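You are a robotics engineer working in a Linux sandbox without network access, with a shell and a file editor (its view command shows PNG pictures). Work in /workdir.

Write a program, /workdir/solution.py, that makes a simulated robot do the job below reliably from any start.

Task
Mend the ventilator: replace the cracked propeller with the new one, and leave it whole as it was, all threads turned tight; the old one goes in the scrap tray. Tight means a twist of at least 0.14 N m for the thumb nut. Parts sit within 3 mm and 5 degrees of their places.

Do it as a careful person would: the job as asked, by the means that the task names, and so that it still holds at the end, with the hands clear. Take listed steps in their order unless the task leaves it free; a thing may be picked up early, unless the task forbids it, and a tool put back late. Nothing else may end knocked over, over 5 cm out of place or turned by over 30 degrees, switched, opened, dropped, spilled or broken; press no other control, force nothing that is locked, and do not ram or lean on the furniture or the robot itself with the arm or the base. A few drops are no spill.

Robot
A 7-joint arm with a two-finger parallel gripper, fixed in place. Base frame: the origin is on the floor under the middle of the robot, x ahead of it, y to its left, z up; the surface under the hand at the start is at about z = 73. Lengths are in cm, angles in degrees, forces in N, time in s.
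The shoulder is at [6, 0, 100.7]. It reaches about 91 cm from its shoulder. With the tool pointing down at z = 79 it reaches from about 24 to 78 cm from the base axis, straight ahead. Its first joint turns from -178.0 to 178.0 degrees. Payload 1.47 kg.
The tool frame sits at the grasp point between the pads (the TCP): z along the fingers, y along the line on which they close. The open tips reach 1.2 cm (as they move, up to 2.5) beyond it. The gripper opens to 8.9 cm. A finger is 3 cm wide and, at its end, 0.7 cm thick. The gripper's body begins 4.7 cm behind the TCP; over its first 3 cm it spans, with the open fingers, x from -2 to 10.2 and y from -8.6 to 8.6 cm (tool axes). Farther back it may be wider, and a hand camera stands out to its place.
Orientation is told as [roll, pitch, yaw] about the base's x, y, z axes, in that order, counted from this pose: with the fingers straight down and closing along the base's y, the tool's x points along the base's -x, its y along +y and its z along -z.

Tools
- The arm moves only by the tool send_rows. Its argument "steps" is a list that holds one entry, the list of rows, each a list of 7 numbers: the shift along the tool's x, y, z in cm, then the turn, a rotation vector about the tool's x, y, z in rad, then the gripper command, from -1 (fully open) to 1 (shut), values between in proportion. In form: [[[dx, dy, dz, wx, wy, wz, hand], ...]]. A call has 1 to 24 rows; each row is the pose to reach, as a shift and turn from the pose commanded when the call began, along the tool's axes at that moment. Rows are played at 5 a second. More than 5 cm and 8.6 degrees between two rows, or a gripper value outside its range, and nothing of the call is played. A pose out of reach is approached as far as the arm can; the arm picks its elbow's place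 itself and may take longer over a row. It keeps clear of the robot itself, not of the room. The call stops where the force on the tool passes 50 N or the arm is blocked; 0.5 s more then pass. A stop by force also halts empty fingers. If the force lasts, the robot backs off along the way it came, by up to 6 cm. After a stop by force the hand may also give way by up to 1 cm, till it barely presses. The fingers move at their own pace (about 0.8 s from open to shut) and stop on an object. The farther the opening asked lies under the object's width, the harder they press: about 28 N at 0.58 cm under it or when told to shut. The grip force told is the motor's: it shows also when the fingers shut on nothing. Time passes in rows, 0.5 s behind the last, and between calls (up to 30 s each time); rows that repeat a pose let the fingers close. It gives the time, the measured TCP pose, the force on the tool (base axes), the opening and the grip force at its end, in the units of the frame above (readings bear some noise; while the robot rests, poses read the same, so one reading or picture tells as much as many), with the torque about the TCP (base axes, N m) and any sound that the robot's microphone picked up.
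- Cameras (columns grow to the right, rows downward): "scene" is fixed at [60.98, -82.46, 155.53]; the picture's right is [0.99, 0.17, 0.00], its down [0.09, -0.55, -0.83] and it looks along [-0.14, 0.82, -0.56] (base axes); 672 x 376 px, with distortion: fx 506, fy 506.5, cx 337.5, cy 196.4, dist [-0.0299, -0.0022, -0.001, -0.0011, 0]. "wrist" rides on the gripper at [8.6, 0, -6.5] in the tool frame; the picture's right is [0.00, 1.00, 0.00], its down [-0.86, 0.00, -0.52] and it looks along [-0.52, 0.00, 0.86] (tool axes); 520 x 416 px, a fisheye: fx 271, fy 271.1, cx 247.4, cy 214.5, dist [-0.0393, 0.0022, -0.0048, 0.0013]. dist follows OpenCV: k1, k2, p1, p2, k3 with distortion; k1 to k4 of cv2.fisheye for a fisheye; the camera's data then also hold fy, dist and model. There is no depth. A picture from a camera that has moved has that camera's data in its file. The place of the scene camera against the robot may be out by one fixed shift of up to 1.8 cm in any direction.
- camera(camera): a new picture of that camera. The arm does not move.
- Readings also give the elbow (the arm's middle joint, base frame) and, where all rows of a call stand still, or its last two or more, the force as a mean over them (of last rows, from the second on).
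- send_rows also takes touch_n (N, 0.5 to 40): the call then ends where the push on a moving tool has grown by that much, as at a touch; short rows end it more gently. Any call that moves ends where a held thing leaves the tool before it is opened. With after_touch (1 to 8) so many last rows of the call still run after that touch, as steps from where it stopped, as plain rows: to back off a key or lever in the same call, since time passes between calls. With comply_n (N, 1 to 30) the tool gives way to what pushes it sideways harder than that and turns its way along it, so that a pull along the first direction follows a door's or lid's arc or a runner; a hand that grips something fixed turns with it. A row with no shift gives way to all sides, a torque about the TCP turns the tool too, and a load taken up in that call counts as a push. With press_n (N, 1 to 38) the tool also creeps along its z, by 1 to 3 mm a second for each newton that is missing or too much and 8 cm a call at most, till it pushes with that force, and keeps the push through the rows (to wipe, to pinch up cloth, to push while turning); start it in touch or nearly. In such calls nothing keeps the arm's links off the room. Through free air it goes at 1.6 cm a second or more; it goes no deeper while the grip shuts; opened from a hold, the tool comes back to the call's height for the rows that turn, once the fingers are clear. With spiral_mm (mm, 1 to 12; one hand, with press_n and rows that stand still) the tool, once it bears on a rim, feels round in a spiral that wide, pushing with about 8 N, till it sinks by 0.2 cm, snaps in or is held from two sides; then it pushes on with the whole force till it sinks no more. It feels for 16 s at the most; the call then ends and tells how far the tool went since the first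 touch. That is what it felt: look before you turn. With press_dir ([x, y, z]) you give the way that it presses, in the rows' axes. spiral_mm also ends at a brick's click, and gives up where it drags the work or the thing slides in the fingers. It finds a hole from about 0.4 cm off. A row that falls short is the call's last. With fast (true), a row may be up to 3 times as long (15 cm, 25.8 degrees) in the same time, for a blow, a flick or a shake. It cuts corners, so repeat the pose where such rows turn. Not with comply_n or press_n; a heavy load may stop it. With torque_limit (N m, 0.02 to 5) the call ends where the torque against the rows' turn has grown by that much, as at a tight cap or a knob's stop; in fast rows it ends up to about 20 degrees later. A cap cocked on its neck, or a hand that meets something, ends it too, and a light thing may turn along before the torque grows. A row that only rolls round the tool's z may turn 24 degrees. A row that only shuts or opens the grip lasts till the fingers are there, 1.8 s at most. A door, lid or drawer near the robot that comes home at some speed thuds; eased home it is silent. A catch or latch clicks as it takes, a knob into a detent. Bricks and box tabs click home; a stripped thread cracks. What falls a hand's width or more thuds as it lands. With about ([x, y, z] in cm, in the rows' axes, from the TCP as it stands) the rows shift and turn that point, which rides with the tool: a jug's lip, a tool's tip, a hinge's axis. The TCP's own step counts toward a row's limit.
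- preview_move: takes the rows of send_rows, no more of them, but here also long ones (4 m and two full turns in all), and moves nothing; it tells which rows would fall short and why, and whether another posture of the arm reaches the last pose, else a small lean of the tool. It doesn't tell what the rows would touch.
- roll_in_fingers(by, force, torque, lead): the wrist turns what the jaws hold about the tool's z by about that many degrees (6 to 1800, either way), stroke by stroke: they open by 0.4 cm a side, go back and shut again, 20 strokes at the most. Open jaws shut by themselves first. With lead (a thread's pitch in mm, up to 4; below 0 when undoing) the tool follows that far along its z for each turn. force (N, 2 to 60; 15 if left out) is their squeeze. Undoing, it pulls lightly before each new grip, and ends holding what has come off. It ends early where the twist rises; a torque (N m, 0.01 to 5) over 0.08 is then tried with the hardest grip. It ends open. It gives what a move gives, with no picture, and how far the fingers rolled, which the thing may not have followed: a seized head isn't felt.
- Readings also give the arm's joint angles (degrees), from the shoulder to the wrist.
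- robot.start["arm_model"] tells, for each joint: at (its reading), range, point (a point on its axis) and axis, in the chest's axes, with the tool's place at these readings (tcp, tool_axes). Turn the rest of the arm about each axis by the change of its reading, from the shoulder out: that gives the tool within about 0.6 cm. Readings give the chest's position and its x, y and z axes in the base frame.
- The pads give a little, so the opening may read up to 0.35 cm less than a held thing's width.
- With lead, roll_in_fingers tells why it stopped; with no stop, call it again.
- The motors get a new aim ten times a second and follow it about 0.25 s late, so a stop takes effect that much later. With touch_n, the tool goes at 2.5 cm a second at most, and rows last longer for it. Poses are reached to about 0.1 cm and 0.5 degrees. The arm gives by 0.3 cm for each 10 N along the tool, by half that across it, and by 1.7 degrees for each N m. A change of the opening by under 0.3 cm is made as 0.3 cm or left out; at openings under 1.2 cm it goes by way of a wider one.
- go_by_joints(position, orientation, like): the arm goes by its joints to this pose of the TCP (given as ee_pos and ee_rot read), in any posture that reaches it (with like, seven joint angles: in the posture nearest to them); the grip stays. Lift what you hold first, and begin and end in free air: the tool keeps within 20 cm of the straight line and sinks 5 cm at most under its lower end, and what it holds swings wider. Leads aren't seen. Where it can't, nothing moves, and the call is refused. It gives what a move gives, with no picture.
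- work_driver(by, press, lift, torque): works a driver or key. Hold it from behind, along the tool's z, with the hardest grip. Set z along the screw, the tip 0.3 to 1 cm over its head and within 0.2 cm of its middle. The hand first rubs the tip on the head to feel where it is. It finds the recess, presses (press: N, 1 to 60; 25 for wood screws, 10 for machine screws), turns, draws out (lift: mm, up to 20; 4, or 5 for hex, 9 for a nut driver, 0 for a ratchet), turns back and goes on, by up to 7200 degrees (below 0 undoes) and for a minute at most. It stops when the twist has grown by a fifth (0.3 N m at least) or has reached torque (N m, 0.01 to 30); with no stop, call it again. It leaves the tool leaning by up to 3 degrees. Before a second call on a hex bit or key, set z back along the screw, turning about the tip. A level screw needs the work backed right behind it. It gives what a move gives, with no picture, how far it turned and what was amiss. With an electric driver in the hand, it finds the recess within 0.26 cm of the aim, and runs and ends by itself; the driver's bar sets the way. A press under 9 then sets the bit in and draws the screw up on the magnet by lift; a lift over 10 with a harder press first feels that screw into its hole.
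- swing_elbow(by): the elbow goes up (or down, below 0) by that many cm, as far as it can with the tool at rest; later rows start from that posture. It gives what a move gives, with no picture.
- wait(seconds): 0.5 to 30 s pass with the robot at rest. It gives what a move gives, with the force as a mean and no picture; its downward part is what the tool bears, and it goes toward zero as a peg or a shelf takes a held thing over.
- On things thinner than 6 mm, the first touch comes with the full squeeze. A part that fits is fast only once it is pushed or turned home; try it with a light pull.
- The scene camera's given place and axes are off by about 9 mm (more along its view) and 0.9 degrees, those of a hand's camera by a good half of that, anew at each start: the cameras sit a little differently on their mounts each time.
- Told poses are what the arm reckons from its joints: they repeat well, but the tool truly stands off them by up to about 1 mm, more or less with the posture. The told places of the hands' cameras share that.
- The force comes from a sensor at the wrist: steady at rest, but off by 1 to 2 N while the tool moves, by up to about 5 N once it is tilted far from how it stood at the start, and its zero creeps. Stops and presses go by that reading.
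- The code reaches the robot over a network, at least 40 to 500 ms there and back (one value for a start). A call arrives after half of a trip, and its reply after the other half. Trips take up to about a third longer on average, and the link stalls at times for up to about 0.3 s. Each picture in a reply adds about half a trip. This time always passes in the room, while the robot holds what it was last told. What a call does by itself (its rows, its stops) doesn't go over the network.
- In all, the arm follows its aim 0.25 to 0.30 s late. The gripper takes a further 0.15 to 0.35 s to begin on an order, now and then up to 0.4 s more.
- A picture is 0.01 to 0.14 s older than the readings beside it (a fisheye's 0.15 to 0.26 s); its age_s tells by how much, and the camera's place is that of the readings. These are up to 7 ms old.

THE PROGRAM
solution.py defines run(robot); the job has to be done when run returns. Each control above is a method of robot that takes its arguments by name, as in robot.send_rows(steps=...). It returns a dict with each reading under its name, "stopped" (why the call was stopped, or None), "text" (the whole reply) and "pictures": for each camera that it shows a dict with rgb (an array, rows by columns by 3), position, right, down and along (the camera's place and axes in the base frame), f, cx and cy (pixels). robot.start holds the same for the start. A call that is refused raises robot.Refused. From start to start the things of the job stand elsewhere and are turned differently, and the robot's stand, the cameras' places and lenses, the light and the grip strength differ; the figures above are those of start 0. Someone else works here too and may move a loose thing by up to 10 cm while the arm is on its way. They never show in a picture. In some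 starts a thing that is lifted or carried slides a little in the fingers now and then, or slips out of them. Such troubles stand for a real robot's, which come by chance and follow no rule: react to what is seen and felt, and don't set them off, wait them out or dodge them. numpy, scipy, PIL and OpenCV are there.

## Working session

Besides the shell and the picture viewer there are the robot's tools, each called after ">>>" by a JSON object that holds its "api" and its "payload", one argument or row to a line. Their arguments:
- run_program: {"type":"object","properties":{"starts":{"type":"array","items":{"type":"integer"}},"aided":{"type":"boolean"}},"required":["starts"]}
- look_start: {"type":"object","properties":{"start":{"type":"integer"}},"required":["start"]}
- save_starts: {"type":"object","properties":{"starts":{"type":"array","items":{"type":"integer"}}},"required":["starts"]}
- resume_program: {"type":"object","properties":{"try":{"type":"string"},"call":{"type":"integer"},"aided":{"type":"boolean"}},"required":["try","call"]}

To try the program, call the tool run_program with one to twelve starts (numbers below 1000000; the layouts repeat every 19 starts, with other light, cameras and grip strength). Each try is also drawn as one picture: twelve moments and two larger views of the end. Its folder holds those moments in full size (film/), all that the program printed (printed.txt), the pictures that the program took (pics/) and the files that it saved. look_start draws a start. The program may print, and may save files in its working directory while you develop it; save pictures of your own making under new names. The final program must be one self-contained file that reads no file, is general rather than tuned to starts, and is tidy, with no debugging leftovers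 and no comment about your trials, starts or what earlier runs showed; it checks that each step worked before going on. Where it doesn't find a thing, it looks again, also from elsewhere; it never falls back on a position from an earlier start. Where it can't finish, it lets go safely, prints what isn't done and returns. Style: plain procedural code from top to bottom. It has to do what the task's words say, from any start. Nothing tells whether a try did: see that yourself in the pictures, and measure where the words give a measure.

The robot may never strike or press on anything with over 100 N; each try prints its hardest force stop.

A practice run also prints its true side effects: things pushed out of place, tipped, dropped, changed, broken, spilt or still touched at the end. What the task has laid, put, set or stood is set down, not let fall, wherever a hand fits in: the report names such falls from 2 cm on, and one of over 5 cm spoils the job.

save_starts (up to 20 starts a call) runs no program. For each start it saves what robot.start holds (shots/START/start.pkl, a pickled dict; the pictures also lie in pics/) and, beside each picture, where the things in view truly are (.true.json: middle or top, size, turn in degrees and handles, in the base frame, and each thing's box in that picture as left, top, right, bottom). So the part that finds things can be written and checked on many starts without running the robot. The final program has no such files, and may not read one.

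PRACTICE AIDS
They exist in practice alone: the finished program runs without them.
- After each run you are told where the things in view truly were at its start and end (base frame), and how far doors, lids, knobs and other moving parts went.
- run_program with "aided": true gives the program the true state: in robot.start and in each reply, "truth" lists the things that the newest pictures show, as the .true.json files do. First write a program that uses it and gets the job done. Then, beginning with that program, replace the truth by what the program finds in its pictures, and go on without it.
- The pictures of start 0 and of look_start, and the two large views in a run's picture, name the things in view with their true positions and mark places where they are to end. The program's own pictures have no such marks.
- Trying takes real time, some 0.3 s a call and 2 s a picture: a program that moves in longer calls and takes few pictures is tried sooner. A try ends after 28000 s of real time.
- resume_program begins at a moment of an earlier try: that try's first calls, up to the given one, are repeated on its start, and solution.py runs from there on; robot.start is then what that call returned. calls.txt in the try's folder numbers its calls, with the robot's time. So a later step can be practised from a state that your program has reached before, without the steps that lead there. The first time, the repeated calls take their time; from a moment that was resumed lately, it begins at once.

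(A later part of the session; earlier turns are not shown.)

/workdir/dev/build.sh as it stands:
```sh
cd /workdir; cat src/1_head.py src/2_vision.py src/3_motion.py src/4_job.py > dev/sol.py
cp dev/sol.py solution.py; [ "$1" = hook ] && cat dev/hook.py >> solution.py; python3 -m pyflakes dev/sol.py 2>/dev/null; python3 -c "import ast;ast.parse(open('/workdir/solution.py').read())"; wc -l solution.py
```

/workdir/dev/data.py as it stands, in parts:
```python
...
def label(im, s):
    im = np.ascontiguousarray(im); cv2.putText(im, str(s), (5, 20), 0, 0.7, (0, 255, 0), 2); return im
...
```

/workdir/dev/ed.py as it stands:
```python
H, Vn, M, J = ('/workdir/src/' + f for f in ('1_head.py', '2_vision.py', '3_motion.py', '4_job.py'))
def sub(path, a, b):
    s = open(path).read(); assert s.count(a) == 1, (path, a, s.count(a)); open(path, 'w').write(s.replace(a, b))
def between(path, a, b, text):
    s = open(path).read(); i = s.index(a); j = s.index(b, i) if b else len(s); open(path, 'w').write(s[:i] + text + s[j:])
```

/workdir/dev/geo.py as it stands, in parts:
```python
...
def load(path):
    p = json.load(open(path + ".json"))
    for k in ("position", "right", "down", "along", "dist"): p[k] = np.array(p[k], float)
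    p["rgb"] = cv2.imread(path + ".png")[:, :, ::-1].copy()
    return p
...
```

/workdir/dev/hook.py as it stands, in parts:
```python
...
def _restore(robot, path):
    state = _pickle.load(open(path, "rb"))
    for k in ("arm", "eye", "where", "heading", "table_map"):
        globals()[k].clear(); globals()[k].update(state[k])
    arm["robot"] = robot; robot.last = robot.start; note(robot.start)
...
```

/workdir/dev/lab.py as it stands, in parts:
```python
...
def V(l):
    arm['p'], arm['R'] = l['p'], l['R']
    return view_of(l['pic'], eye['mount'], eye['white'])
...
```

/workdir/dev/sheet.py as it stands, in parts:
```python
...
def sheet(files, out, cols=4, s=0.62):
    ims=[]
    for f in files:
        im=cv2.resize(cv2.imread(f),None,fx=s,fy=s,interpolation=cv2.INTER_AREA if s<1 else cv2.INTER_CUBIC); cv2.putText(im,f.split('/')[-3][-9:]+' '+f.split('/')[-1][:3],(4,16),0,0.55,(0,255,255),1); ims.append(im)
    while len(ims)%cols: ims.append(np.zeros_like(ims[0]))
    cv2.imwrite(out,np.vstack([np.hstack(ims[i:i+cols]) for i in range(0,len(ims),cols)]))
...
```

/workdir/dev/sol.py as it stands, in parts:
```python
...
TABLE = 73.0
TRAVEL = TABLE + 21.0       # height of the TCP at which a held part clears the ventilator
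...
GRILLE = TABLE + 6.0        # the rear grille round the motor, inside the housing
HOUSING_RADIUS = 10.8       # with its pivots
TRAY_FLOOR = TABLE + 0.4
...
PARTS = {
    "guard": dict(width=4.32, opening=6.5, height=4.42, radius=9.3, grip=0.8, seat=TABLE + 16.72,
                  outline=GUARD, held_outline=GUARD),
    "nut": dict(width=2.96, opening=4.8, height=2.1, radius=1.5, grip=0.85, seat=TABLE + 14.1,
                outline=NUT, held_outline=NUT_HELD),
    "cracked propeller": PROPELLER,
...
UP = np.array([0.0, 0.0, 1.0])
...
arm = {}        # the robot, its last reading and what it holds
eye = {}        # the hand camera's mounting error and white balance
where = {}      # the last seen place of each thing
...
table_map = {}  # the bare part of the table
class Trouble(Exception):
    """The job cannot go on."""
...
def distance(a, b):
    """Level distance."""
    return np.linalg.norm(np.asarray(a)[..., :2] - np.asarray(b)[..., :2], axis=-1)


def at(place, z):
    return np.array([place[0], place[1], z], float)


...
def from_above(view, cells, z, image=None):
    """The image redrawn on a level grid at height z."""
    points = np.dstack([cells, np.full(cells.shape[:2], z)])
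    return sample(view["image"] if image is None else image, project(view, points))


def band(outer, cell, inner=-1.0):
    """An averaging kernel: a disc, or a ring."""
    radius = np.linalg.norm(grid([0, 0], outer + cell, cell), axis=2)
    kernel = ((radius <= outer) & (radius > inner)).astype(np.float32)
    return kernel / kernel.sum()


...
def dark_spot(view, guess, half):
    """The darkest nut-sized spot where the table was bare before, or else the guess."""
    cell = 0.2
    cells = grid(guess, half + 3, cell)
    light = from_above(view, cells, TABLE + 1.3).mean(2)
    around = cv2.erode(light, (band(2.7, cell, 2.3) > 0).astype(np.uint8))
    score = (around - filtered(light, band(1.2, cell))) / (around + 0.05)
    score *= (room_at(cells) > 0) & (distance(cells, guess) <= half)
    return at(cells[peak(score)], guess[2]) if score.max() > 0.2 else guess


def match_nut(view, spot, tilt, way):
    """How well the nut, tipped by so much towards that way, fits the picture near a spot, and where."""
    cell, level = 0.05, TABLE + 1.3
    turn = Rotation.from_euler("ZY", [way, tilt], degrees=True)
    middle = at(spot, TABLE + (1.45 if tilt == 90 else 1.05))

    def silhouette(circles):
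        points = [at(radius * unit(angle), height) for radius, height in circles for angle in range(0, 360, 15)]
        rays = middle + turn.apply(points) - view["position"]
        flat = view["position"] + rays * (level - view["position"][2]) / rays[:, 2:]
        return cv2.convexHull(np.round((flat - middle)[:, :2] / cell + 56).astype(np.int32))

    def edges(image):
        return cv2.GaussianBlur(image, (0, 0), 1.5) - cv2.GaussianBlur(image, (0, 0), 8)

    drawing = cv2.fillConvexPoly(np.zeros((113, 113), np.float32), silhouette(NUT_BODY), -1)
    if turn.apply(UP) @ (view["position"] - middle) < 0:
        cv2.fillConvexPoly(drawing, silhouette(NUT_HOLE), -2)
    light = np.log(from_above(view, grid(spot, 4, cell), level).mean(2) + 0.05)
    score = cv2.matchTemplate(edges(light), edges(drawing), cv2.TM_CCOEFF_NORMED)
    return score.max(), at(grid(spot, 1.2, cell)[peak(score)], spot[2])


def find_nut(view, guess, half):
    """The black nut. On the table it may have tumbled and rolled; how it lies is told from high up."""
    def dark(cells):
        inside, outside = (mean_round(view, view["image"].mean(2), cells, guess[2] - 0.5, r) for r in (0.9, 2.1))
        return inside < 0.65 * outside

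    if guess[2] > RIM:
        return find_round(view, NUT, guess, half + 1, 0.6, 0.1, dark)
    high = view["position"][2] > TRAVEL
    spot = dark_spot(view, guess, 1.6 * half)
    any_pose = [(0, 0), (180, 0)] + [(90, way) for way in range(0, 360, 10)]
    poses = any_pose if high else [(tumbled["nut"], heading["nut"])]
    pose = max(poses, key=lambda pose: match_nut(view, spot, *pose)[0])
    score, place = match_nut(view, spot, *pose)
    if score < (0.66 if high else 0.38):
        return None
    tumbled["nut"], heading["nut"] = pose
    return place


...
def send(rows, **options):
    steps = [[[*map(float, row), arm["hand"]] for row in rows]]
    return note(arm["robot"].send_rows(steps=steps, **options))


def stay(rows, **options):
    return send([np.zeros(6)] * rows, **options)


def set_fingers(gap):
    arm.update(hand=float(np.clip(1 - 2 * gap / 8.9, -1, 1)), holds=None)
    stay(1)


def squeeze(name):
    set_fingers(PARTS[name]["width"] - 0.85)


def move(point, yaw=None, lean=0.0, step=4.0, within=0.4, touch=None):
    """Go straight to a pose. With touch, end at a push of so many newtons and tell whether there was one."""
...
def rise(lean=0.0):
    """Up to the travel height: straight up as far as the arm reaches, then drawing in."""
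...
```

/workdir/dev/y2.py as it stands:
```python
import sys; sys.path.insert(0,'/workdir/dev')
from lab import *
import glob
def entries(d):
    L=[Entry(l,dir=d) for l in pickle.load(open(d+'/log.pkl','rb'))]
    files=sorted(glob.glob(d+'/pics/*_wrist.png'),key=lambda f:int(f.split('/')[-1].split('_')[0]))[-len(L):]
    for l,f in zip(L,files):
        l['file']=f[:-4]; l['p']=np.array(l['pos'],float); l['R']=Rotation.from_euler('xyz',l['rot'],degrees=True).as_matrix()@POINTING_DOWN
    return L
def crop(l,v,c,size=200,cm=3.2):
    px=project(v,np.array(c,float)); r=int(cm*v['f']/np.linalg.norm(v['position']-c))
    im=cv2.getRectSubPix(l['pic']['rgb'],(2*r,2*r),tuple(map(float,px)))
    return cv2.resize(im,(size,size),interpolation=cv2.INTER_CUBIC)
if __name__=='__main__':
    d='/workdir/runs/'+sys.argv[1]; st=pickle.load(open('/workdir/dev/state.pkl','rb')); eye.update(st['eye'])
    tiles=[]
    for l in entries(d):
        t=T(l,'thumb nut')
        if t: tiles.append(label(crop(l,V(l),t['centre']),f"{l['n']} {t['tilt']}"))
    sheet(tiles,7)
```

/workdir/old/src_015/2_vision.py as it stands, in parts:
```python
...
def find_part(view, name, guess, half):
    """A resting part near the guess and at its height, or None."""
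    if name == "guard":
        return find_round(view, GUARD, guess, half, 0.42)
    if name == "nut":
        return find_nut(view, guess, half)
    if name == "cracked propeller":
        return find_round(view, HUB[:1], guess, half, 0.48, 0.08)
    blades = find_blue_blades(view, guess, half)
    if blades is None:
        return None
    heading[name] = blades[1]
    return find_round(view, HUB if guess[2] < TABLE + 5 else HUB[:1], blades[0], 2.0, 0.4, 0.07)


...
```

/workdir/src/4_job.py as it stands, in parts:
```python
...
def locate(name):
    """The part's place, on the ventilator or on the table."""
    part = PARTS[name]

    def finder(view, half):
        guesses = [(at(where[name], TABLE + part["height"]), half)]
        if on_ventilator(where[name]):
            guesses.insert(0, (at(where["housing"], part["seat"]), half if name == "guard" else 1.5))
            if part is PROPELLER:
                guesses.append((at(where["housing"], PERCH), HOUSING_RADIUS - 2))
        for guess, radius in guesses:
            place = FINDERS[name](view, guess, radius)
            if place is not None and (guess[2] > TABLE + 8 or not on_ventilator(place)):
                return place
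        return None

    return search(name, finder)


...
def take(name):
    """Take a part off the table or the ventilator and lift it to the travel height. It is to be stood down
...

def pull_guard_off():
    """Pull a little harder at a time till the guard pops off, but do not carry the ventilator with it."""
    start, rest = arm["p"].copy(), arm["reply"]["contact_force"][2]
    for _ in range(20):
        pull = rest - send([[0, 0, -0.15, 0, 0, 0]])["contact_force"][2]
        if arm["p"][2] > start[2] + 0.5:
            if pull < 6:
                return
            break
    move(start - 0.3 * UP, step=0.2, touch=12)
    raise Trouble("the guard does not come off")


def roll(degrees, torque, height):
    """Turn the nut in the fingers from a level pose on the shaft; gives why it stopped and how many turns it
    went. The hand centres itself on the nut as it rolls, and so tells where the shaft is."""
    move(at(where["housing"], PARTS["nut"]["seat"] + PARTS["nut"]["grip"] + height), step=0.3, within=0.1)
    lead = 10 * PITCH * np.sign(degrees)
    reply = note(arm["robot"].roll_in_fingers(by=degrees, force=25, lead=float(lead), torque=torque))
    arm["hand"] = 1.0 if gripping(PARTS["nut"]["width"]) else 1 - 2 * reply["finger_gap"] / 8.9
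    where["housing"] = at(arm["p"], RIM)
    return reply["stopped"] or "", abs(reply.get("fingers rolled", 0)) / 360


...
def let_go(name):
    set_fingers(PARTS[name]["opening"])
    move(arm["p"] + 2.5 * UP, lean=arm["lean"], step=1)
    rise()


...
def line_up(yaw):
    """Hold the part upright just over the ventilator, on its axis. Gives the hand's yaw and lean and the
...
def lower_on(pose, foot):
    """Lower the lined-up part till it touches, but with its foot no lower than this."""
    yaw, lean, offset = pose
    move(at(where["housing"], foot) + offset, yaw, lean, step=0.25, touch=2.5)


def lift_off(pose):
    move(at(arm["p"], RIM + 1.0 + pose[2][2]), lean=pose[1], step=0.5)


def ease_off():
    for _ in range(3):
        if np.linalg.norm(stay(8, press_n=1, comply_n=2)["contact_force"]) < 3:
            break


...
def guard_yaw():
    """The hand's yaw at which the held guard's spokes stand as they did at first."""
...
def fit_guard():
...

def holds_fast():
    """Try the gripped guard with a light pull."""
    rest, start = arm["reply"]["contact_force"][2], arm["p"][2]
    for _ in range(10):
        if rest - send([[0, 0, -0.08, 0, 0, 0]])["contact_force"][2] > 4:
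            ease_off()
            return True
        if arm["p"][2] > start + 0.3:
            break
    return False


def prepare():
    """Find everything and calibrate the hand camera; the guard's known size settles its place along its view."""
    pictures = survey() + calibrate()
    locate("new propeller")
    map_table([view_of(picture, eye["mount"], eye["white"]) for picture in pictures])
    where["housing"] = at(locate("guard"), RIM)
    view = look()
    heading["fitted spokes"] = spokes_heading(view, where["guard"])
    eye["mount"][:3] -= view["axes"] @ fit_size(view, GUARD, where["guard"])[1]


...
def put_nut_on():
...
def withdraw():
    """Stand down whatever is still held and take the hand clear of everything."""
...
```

View /workdir/runs/060_start104/film.png

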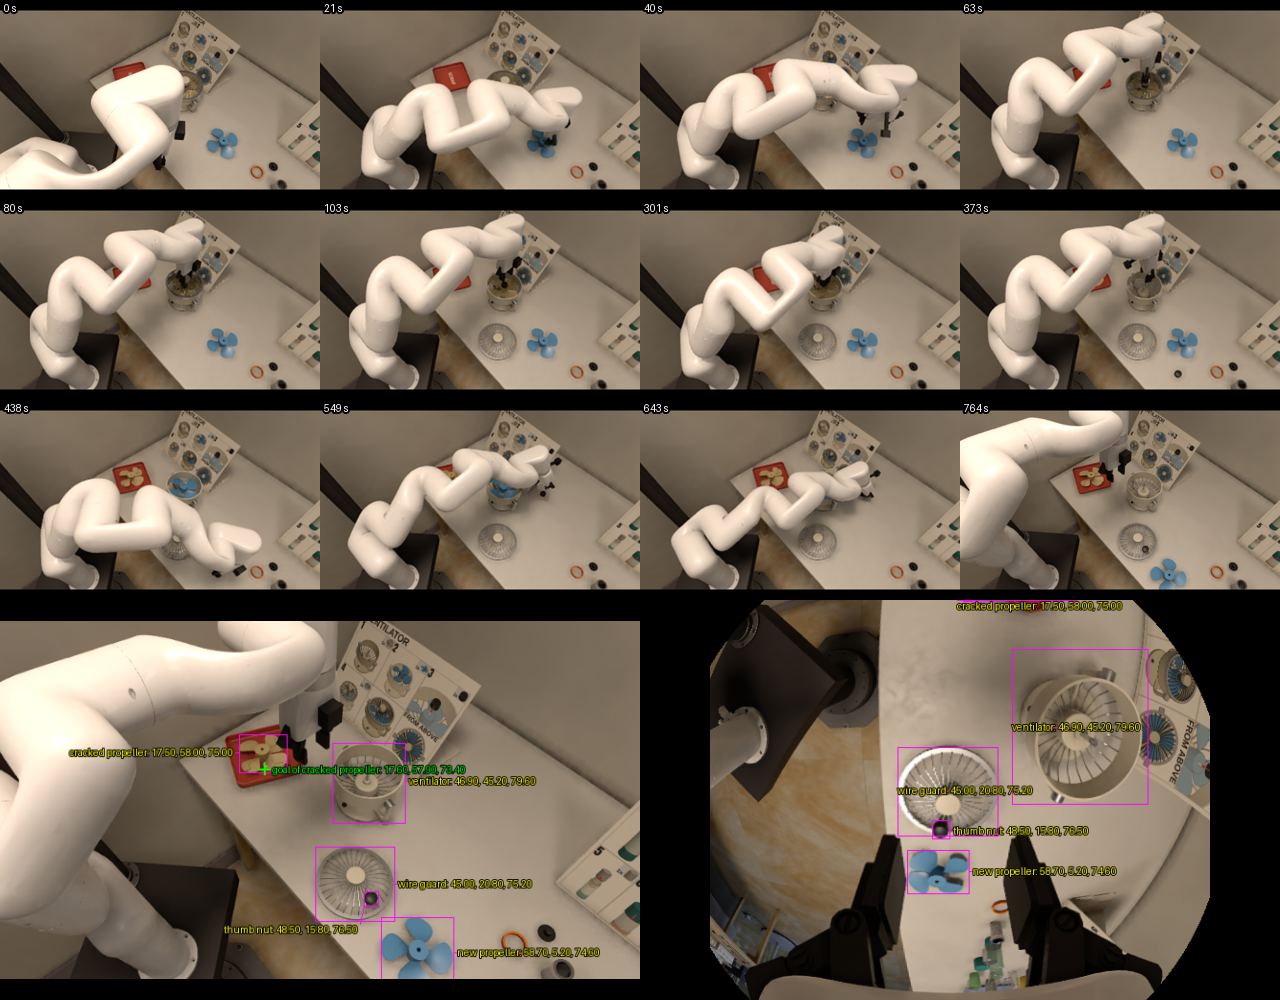

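```bash
cd /workdir; cp -r src old/src_060; cd dev; cat > e70.py <<'EOF'
from ed import *
sub(M, '''def set_fingers(gap):''', '''def draw_up(step):
    """Draw the hand up by a small step; gives the mean upward push on it there."""
    return send([[0, 0, -step, 0, 0, 0]] * 4)["mean force"][2]


def set_fingers(gap):''')
between(J, 'def pull_guard_off():', 'def roll(', '''def pull_guard_off():
    """Pull a little harder at a time till the guard pops off, but do not carry the ventilator with it."""
    start = arm["p"].copy()
    for _ in range(20):
        pull = arm["unloaded"] - draw_up(0.15)
        if arm["p"][2] > start[2] + 0.5:
            if pull < 6 or arm["unloaded"] - draw_up(0.15) < 6:
                return
            break
    move(start - 0.3 * UP, step=0.2, touch=12)
    raise Trouble("the guard does not come off")


''')
between(J, 'def holds_fast():', 'def prepare(', '''def holds_fast():
    """Try the gripped guard with a light pull."""
    start = arm["p"][2]
    for _ in range(10):
        if arm["unloaded"] - draw_up(0.08) > 4:
            ease_off()
            return True
        if arm["p"][2] > start + 0.3:
            break
    return False


''')
sub(M, '''def squeeze(name):
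''', '''def squeeze(name):
    arm["unloaded"] = arm["reply"]["contact_force"][2]
''')
EOF
python3 e70.py; cd ..; grep -n "holds_fast" -r runs/0[3-6]*/trace.txt | cut -c1-230 | head -20; ls dev | tr '\n' ' '; cat dev/y25.py | head -40
```

```text
a1.py base.py build.sh data.py drv1.py drv2.py drv3.py drv4.py e1.py e10.py e11.py e12.py e13.py e2.py e3.py e4.py e5.py e6.py e7.py e70.py e8.py e9.py ed.py ev.py geo.py hook.py lab.py m14.pkl maps.py mcache.pkl mk.sh mont.py mounts.pkl param.json pr.sh sheet.py sol.py state.pkl t1.py t2.py t3.py t4.py t5.py t6.py t7.py t8.py t9.py tr.sh u1.py u2.py u3.py u4.py u5.py vis.py w1.py w2.py w3.py w4.py w5.py w6.py w7.py x1.py y1.py y10.py y11.py y12.py y13.py y14.py y15.py y16.py y17.py y18.py y19.py y2.py y20.py y21.py y22.py y23.py y24.py y25.py y3.py y4.py y5.py y6.py y7.py y8.py y9.py from y2 import *
tiles=[];seen=set()
for d in sorted(glob.glob('/workdir/runs/03[89]_*')+glob.glob('/workdir/runs/040_*')):
    k=int(d.split('start')[1])
    st=pickle.load(open(d+'/state_remove_nut.pkl','rb')); table_map.update(st['table_map']); where.update(st['where']); arm.update(st['arm'])
    old=pickle.load(open(d+'/state_scrap_cracked_propeller.pkl','rb'))['where']['nut']
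    s=free_spot('nut',[],0)
    print(d[-12:],np.round(s,1),'room %.1f'%room_at(s[None,None])[0,0],'span %.0f'%distance(s,arm['shoulder']),'to housing %.0f'%distance(s,where['housing']),'guard %.0f'%distance(s,where['guard']),'prop %.0f'%distance(s,where['new propeller']),'tray %.0f'%distance(s,where['tray']))
    if k%19 in seen: continue
    seen.add(k%19)
    im=cv2.cvtColor(np.clip((table_map['room']>0)*90+table_map['room']*8,0,255).astype(np.uint8),cv2.COLOR_GRAY2RGB)
    px=lambda p:tuple(int(x) for x in (np.array(p[:2])-table_map['cells'][0,0])/0.4)
    for p,r,c in ((where['guard'],9.3,(255,255,0)),(where['housing'],9,(0,255,255)),(where['new propeller'],7.7,(0,80,255)),(where['tray'],9,(255,0,0)),(old,1.5,(255,0,255)),(s,1.5,(0,255,0)),(arm['shoulder'],2,(255,255,255)),(arm['shoulder'],reach(TRAVEL),(255,255,255))):
        cv2.circle(im,px(p),int(r/0.4),c,2 if r<20 else 1)
    tiles.append(cv2.resize(im,(256,256),interpolation=cv2.INTER_AREA))
while len(tiles)%5: tiles.append(tiles[0]*0)
cv2.imwrite('/workdir/pics/sheet.png',np.vstack([np.hstack(tiles[i:i+5]) for i in range(0,len(tiles),5)])[...,::-1])
```

```bash
cd /workdir/dev; cat y2.py; echo ------; cat drv4.py; cat mk.sh; cat param.json; ls ../runs/060_start104/pics | tail -30 | tr '\n' ' '
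```

```text
import sys; sys.path.insert(0,'/workdir/dev')
from lab import *
import glob
def entries(d):
    L=[Entry(l,dir=d) for l in pickle.load(open(d+'/log.pkl','rb'))]
    files=sorted(glob.glob(d+'/pics/*_wrist.png'),key=lambda f:int(f.split('/')[-1].split('_')[0]))[-len(L):]
    for l,f in zip(L,files):
        l['file']=f[:-4]; l['p']=np.array(l['pos'],float); l['R']=Rotation.from_euler('xyz',l['rot'],degrees=True).as_matrix()@POINTING_DOWN
    return L
def crop(l,v,c,size=200,cm=3.2):
    px=project(v,np.array(c,float)); r=int(cm*v['f']/np.linalg.norm(v['position']-c))
    im=cv2.getRectSubPix(l['pic']['rgb'],(2*r,2*r),tuple(map(float,px)))
    return cv2.resize(im,(size,size),interpolation=cv2.INTER_CUBIC)
if __name__=='__main__':
    d='/workdir/runs/'+sys.argv[1]; st=pickle.load(open('/workdir/dev/state.pkl','rb')); eye.update(st['eye'])
    tiles=[]
    for l in entries(d):
        t=T(l,'thumb nut')
        if t: tiles.append(label(crop(l,V(l),t['centre']),f"{l['n']} {t['tilt']}"))
    sheet(tiles,7)
------
def _test(robot):
    import json
    P = json.load(open("/workdir/dev/param.json"))
    _restore(robot, f"/workdir/runs/{P['run']}/state_{P['step']}.pkl")
    name = P["name"]
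    arm.update(hand=1 - 2 * (PARTS[name]["width"] - 0.85) / 8.9, holds=None)
    def show():
        look(); t = [t for t in robot.truth or [] if name.split()[0] in t["name"]]
        if t:
            c = np.array(t[0]["centre"]); d = c[:2] - where["housing"][:2]
            print(name, c, "r", np.linalg.norm(d).round(2), "angle", np.degrees(np.arctan2(d[1], d[0])).round(), "yaw", t[0]["yaw"], "tilt", t[0]["tilt"])
        else: print("unseen")
    move(at(where["housing"][:2] + P["r"] * unit(P["a"]), TRAVEL), bearing(where["housing"]) - 30)
    set_fingers(PARTS[name]["opening"]); show()
    where[name] = at(arm["p"], where[name][2] if distance(arm["p"], where[name]) < 3 else TABLE)
    let_go(name)
    try:
        for step in P["then"]: globals()[step]()
        print("done")
    except Trouble as e: print("Trouble", e)
    withdraw()
cd /workdir; sh dev/build.sh hook; cat dev/$1 >> solution.py
{"run":"040_start97","step":"put_new_propeller_on","name":"new propeller","r":6.5,"a":-30,"then":["put_new_propeller_on"]}
351_wrist.json 351_wrist.png 354_wrist.json 354_wrist.png 358_wrist.json 358_wrist.png 363_wrist.json 363_wrist.png 366_wrist.json 366_wrist.png 369_wrist.json 369_wrist.png 372_wrist.json 372_wrist.png 375_wrist.json 375_wrist.png 379_wrist.json 379_wrist.png 383_wrist.json 383_wrist.png 386_wrist.json 386_wrist.png 403_wrist.json 403_wrist.png 406_wrist.json 406_wrist.png 410_wrist.json 410_wrist.png 414_wrist.json 414_wrist.png 
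```

```bash
cd /workdir/dev; cat lab.py | head -60; cat > e71.py <<'EOF'
from ed import *
sub(Vn, 'light = from_above(view, cells, TABLE + 1.3).mean(2)\n    around = cv2.erode(light, (band(2.7', 'light = from_above(view, cells, guess[2] - 0.8).mean(2)\n    around = cv2.erode(light, (band(2.7')
sub(Vn, 'cell, level = 0.05, TABLE + 1.3', 'cell, level = 0.05, spot[2] - 0.8')
sub(Vn, 'middle = at(spot, TABLE + (1.45 if tilt == 90 else 1.05))', 'middle = spot - (0.65 if tilt == 90 else 1.05) * UP')
EOF
python3 e71.py; sh build.sh hook
cat > z1.py <<'EOF'
from y2 import *
d='/workdir/runs/060_start104'
st=pickle.load(open(d+'/state_put_nut_on.pkl','rb')); eye.update(st['eye']); table_map.update(st['table_map']); where.update(st['where']); arm.update(st['arm'])
print(where)
any_pose = [(0, 0), (180, 0)] + [(90, way) for way in range(0, 360, 10)]
for l in entries(d):
    if l['n']<316: continue
    v=V(l); out=[]
    for g,h in ((at([48.5,15.8],TABLE+2.1),12),(at(where['guard'],TABLE+2.45+2.1),5)):
        spot=dark_spot(v,g,1.6*h); pose=max(any_pose,key=lambda p:match_nut(v,spot,*p)[0]); s,p=match_nut(v,spot,*pose)
        out.append(f"{np.round(p,2)} {pose} {s:.2f}")
    print(l['n'],l['pos'],out)
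EOF
python3 z1.py
```

```text
import sys, pickle, os; sys.path.insert(0, '/workdir/dev')
import numpy as np, cv2, sol
from sol import *
from data import *
arm['shoulder'] = np.array([6, 0, 100.7])
def top_of(l, name):
    t = T(l, {'guard': 'wire guard', 'nut': 'thumb nut', 'housing': 'ventilator'}.get(name, name))
    if t is None: return None
    c = np.array(t['centre'], float)
    if name == 'housing': return at(c, RIM)
    return at(c, c[2] + PARTS[name]['height'] / 2)
_M = pickle.load(open('/workdir/dev/mcache.pkl', 'rb')) if os.path.exists('/workdir/dev/mcache.pkl') else {}
def setup(key, L):
    if key not in _M:
        white = white_of(L[0]['pic']); sights = []
        for l in L:
            if l['tag'].endswith('calibrate/look'):
                g = top_of(l, 'new propeller'); g[2] = TABLE + 3.2
                v = view_of(l['pic'], np.zeros(6), white); b = find_blue_blades(v, g, 4); bore = find_bore(v, b[0] if b else g)
                if bore is not None: sights.append((v['picture'], project(v, bore)))
        m, miss = solve_mount(sights[-10:], g); _M[key] = (m, white, miss, len(sights))
        pickle.dump(_M, open('/workdir/dev/mcache.pkl', 'wb'))
    eye['mount'], eye['white'] = _M[key][:2]
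    return _M[key]
def V(l):
    arm['p'], arm['R'] = l['p'], l['R']
    return view_of(l['pic'], eye['mount'], eye['white'])
def N(L, n): return [l for l in L if l['n'] == n][0]
1243 solution.py
{'new propeller': array([46.81334713, 45.08928793, 85.        ]), 'guard': array([44.93741581, 20.72159751, 77.42      ]), 'tray': array([17.56616974, 57.87227631, 73.4       ]), 'housing': array([46.84531155, 45.07662008, 86.3       ]), 'nut': array([62.93741581,  6.32159751, 75.1       ]), 'cracked propeller': array([17.68939011, 57.94348049, 76.2       ])}
316 [61.76, 10.24, 94.01] ['[47.55 15.6  75.1 ] (0, 0) 0.42', '[48.39 15.67 77.55] (0, 0) 0.47']
319 [61.83, 10.27, 94.01] ['[47.95 16.25 75.1 ] (0, 0) 0.29', '[46.14 21.92 77.55] (90, 180) 0.28']
323 [61.75, 10.36, 94.06] ['[47.3 16.1 75.1] (90, 0) 0.39', '[48.24 15.72 77.55] (0, 0) 0.77']
327 [61.83, 10.27, 104.01] ['[48.  16.  75.1] (0, 0) 0.65', '[48.44 15.67 77.55] (0, 0) 0.70']
330 [61.73, 10.28, 103.97] ['[47.2  15.45 75.1 ] (0, 0) 0.68', '[48.34 15.67 77.55] (0, 0) 0.66']
333 [47.21, 15.37, 94.02] ['[48.4  14.75 75.1 ] (0, 0) 0.62', '[43.79 21.92 77.55] (90, 280) 0.11']
336 [47.21, 15.42, 109.93] ['[47.85 15.7  75.1 ] (0, 0) 0.70', '[48.34 15.72 77.55] (0, 0) 0.68']
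339 [47.86, 15.79, 94.06] ['[47.45 15.55 75.1 ] (0, 0) 0.62', '[48.34 15.62 77.55] (0, 0) 0.54']
343 [47.85, 15.74, 112.0] ['[48.95 15.7  75.1 ] (0, 0) 0.63', '[48.49 15.67 77.55] (0, 0) 0.70']
347 [46.72, 45.07, 94.02] ['[49.3 13.  75.1] (90, 290) 0.65', '[48.19 16.37 77.55] (90, 110) 0.67']
349 [46.72, 45.07, 94.02] ['[49.15 13.45 75.1 ] (90, 110) 0.64', '[48.19 16.37 77.55] (90, 110) 0.67']
366 [46.8, 45.11, 93.91] ['[49.1 17.  75.1] (90, 10) 0.41', '[45.19 20.57 77.55] (180, 0) 0.18']
369 [46.82, 45.08, 94.08] ['[49.05 12.95 75.1 ] (90, 100) 0.66', '[48.29 16.32 77.55] (90, 100) 0.65']
372 [46.82, 45.05, 93.98] ['[48.15 12.75 75.1 ] (90, 90) 0.68', '[48.69 16.32 77.55] (90, 30) 0.69']
376 [46.87, 45.07, 93.99] ['[49.7 16.5 75.1] (90, 340) 0.34', '[46.04 19.62 77.55] (90, 190) 0.14']
```

```bash
cd /workdir/dev; cat > z2.py <<'EOF'
from y2 import *
from multiprocessing import Pool
any_pose = [(0, 0), (180, 0)] + [(90, way) for way in range(0, 360, 10)]
def one(d):
    try: st=pickle.load(open(d+'/state_put_nut_on.pkl','rb'))
    except Exception: return []
    eye.update(st['eye']); table_map.update(st['table_map']); where.update(st['where']); arm.update(st['arm'])
    out=[]
    for l in entries(d):
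        g=T(l,'wire guard'); n=T(l,'thumb nut')
        if not g or g['centre'][2]>77 or l['pos'][2]<93 or l['gap']<4.5 or distance(g['centre'],l['pos'])>30: continue
        if n and distance(n['centre'],g['centre'])<10: continue
        v=V(l); guess=at(g['centre'],TABLE+2.45+2.1)
        spot=dark_spot(v,guess,8); pose=max(any_pose,key=lambda p:match_nut(v,spot,*p)[0]); s,p=match_nut(v,spot,*pose)
        out.append((round(float(s),2),d[-12:],l['n'],pose,round(float(distance(p,guess)),1),spot is guess))
    return out
R=sum(Pool(8).map(one,sorted(glob.glob('/workdir/runs/060_*')+glob.glob('/workdir/runs/040_*')+glob.glob('/workdir/runs/039_*'))),[])
R.sort(reverse=True); print(len(R)); [print(r) for r in R[:15]]
EOF
time python3 z2.py
cat > z3.py <<'EOF'
from y2 import *
d='/workdir/runs/060_start104'
st=pickle.load(open(d+'/state_put_nut_on.pkl','rb')); eye.update(st['eye'])
sheet([label(crop(l,V(l),[48.5,15.8,76.5],220,6),str(l['n'])) for l in entries(d) if 316<=l['n']<=347],5)
EOF
python3 z3.py
```

```text
257
(0.62, '/039_start93', 217, (90, 70), 0.7, True)
(0.51, '/040_start97', 175, (90, 50), 1.0, True)
(0.51, '/039_start86', 173, (90, 60), 1.1, True)
(0.5, '040_start105', 169, (90, 60), 0.9, True)
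(0.49, '060_start124', 170, (90, 60), 0.9, True)
(0.48, '/039_start93', 214, (90, 60), 0.7, True)
(0.45, '/039_start90', 117, (90, 200), 1.5, True)
(0.45, '/039_start90', 115, (90, 210), 1.5, True)
(0.45, '/039_start90', 75, (90, 0), 1.1, True)
(0.45, '/039_start90', 73, (90, 0), 1.1, True)
(0.44, '060_start124', 135, (90, 210), 0.8, True)
(0.44, '060_start121', 145, (90, 70), 0.7, True)
(0.43, '060_start119', 114, (90, 180), 1.2, True)
(0.43, '040_start100', 185, (90, 170), 0.5, True)
(0.42, '060_start119', 112, (90, 10), 0.7, True)
real	0m23.246s
user	0m45.248s
sys	0m0.622s
```

View /workdir/pics/sheet.png

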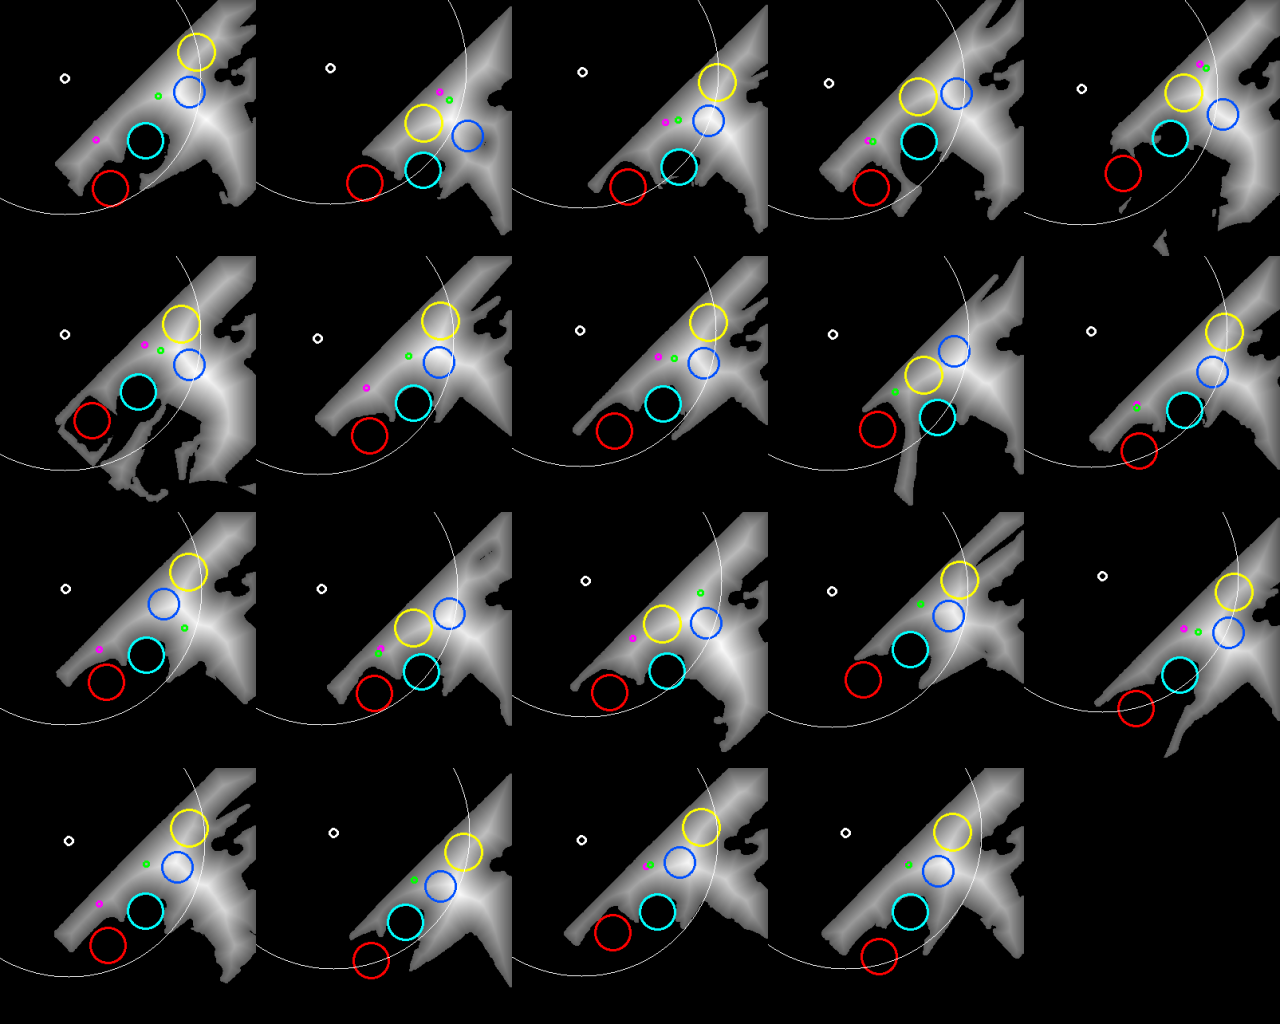

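```bash
cd /workdir/dev; grep -n "def sheet" -A6 data.py; ls -t /workdir/pics /workdir/dev/*.png /tmp/*.png 2>/dev/null | head
```

```text
12:def sheet(tiles, cols, path="/workdir/pics/a.png", sc=1.0):
13-    tiles = [cv2.resize(t, None, fx=sc, fy=sc, interpolation=cv2.INTER_AREA if sc < 1 else cv2.INTER_CUBIC) for t in tiles]
14-    while len(tiles) % cols: tiles.append(tiles[0] * 0)
15-    cv2.imwrite(path, np.vstack([np.hstack(tiles[i:i + cols]) for i in range(0, len(tiles), cols)])[:, :, ::-1])
16-def label(im, s):
17-    im = np.ascontiguousarray(im); cv2.putText(im, str(s), (5, 20), 0, 0.7, (0, 255, 0), 2); return im
18-import json
/workdir/pics:
a.png
sheet.png
z218.png
z202.png
z211.png
b.png
c.png
wr2.png
sc2.png
```

View /workdir/pics/a.png

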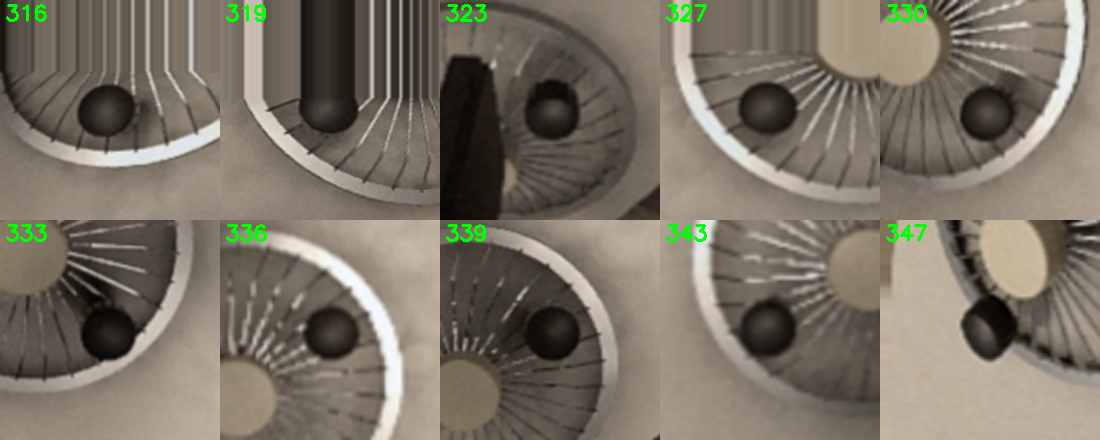

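```bash
cd /workdir/dev; cat > e72.py <<'EOF'
from ed import *
sub(H, '''HOUSING_RADIUS = 10.8''', '''PARKED_DOME = TABLE + 2.45  # the spokes of the guard while it stands on the table
HOUSING_RADIUS = 10.8''')
sub(Vn, '''    """The black nut. On the table it may have tumbled and rolled; how it lies is told from high up."""''',
 '''    """The black nut. Off the shaft it may have tumbled and rolled, or have landed on the parked guard;
    how it lies is told from high up."""''')
sub(Vn, '''    high = view["position"][2] > TRAVEL
''', '''    high, on_guard = view["position"][2] > TRAVEL, guess[2] - PARTS["nut"]["height"] > TABLE + 1
''')
sub(Vn, '''    if score < (0.66 if high else 0.38):
        return None
''', '''    gap = distance(place, where["guard"])
    if score < (0.66 if high and not on_guard else 0.38) or not (3.2 < gap < 8.5 if on_guard else gap > 10):
        return None
''')
sub(J, '''    """The part's place, on the ventilator or on the table."""''', '''    """The part's place: on the ventilator, on the table, or wherever else it may have fallen."""''')
sub(J, '''        for guess, radius in guesses:
''', '''        if name == "nut":
            guesses.append((at(where["guard"], PARKED_DOME + part["height"]), 5))
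        for guess, radius in guesses:
''')
EOF
python3 e72.py
cat > drv5.py <<'EOF'
def _test(robot):
    _restore(robot, "/workdir/runs/060_start104/state_put_nut_on.pkl")
    name = "nut"
    arm.update(hand=1 - 2 * (PARTS[name]["width"] - 0.85) / 8.9, holds=None)
    where[name] = at(arm["p"], TABLE)
    let_go(name)
    try:
        put_nut_on(); print("nut on")
        name = "guard"
        take(name)
        part = PARTS["guard"]
        seat, yaw = part["seat"] - part["height"], guard_yaw()
        pose = line_up(yaw); lower_on(pose, seat - 0.8); ease_off()
        print("loose holds_fast", holds_fast())
        lift_off(pose); pose = line_up(yaw); lower_on(pose, seat - 0.8)
        for force in (8, 16, 24, 30, 34, 38, 38):
            if "snap" in stay(8, press_n=force, comply_n=3).get("heard", ""): break
        ease_off()
        print("snapped holds_fast", holds_fast())
        pull_guard_off(); print("pulled off"); rise(); print(fit_guard())
    except Trouble as e: print("Trouble", e)
    withdraw()
EOF
cd ..; sh dev/mk.sh drv5.py; sed -n '305,312p' runs/060_start104/calls.txt
```

```text
1248 solution.py
305 647.2 s send_rows
306 648.5 s send_rows
307 650.9 s send_rows
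308 654.0 s send_rows
309 655.9 s send_rows
310 657.0 s send_rows
311 658.4 s send_rows
312 660.0 s send_rows
```

>>> {"api": "resume_program", "payload": {
  "try": "060_start104",
  "call": 309,
  "aided": true
}}

```text
start 104: the program ran to its end; ended at 1003 s after 127 calls; force stops 1, the hardest at 64 N; side effects: df guard is still touched; picture: runs/061_start104/film.png
truly, at the start (base frame, cm): ventilator middle [46.9, 45.2, 79.6], turned -57.0 degrees; new propeller middle [66.4, 21.3, 74.6], turned -170.0 degrees; thumb nut middle [46.9, 45.2, 86.1], turned -57.0 degrees; wire guard middle [46.9, 45.2, 87.5], turned -57.0 degrees; cracked propeller middle [46.9, 45.2, 83.4], turned -57.0 degrees; scrap top [17.6, 57.9, 73.4], turned -67.0 degrees
truly, at the end (base frame, cm): ventilator middle [45.1, 20.6, 79.8], turned -47.0 degrees; new propeller middle [45.1, 20.6, 83.5], turned -143.0 degrees; thumb nut middle [45.2, 20.7, 86.2], turned 132.0 degrees; wire guard middle [45.2, 20.7, 87.6], turned -47.0 degrees; cracked propeller middle [17.5, 58.0, 75.0], turned -41.0 degrees; seal ring middle [80.6, 8.5, 73.5], turned -135.0 degrees
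nut on
loose holds_fast False
snapped holds_fast True
Trouble the guard does not come off
The hand could not be taken clear: the arm was stopped: stopped in row 4: the force on the tool passed its limit at 64 N (the readings are from after the stop); the commanded pose is now the measured one
```

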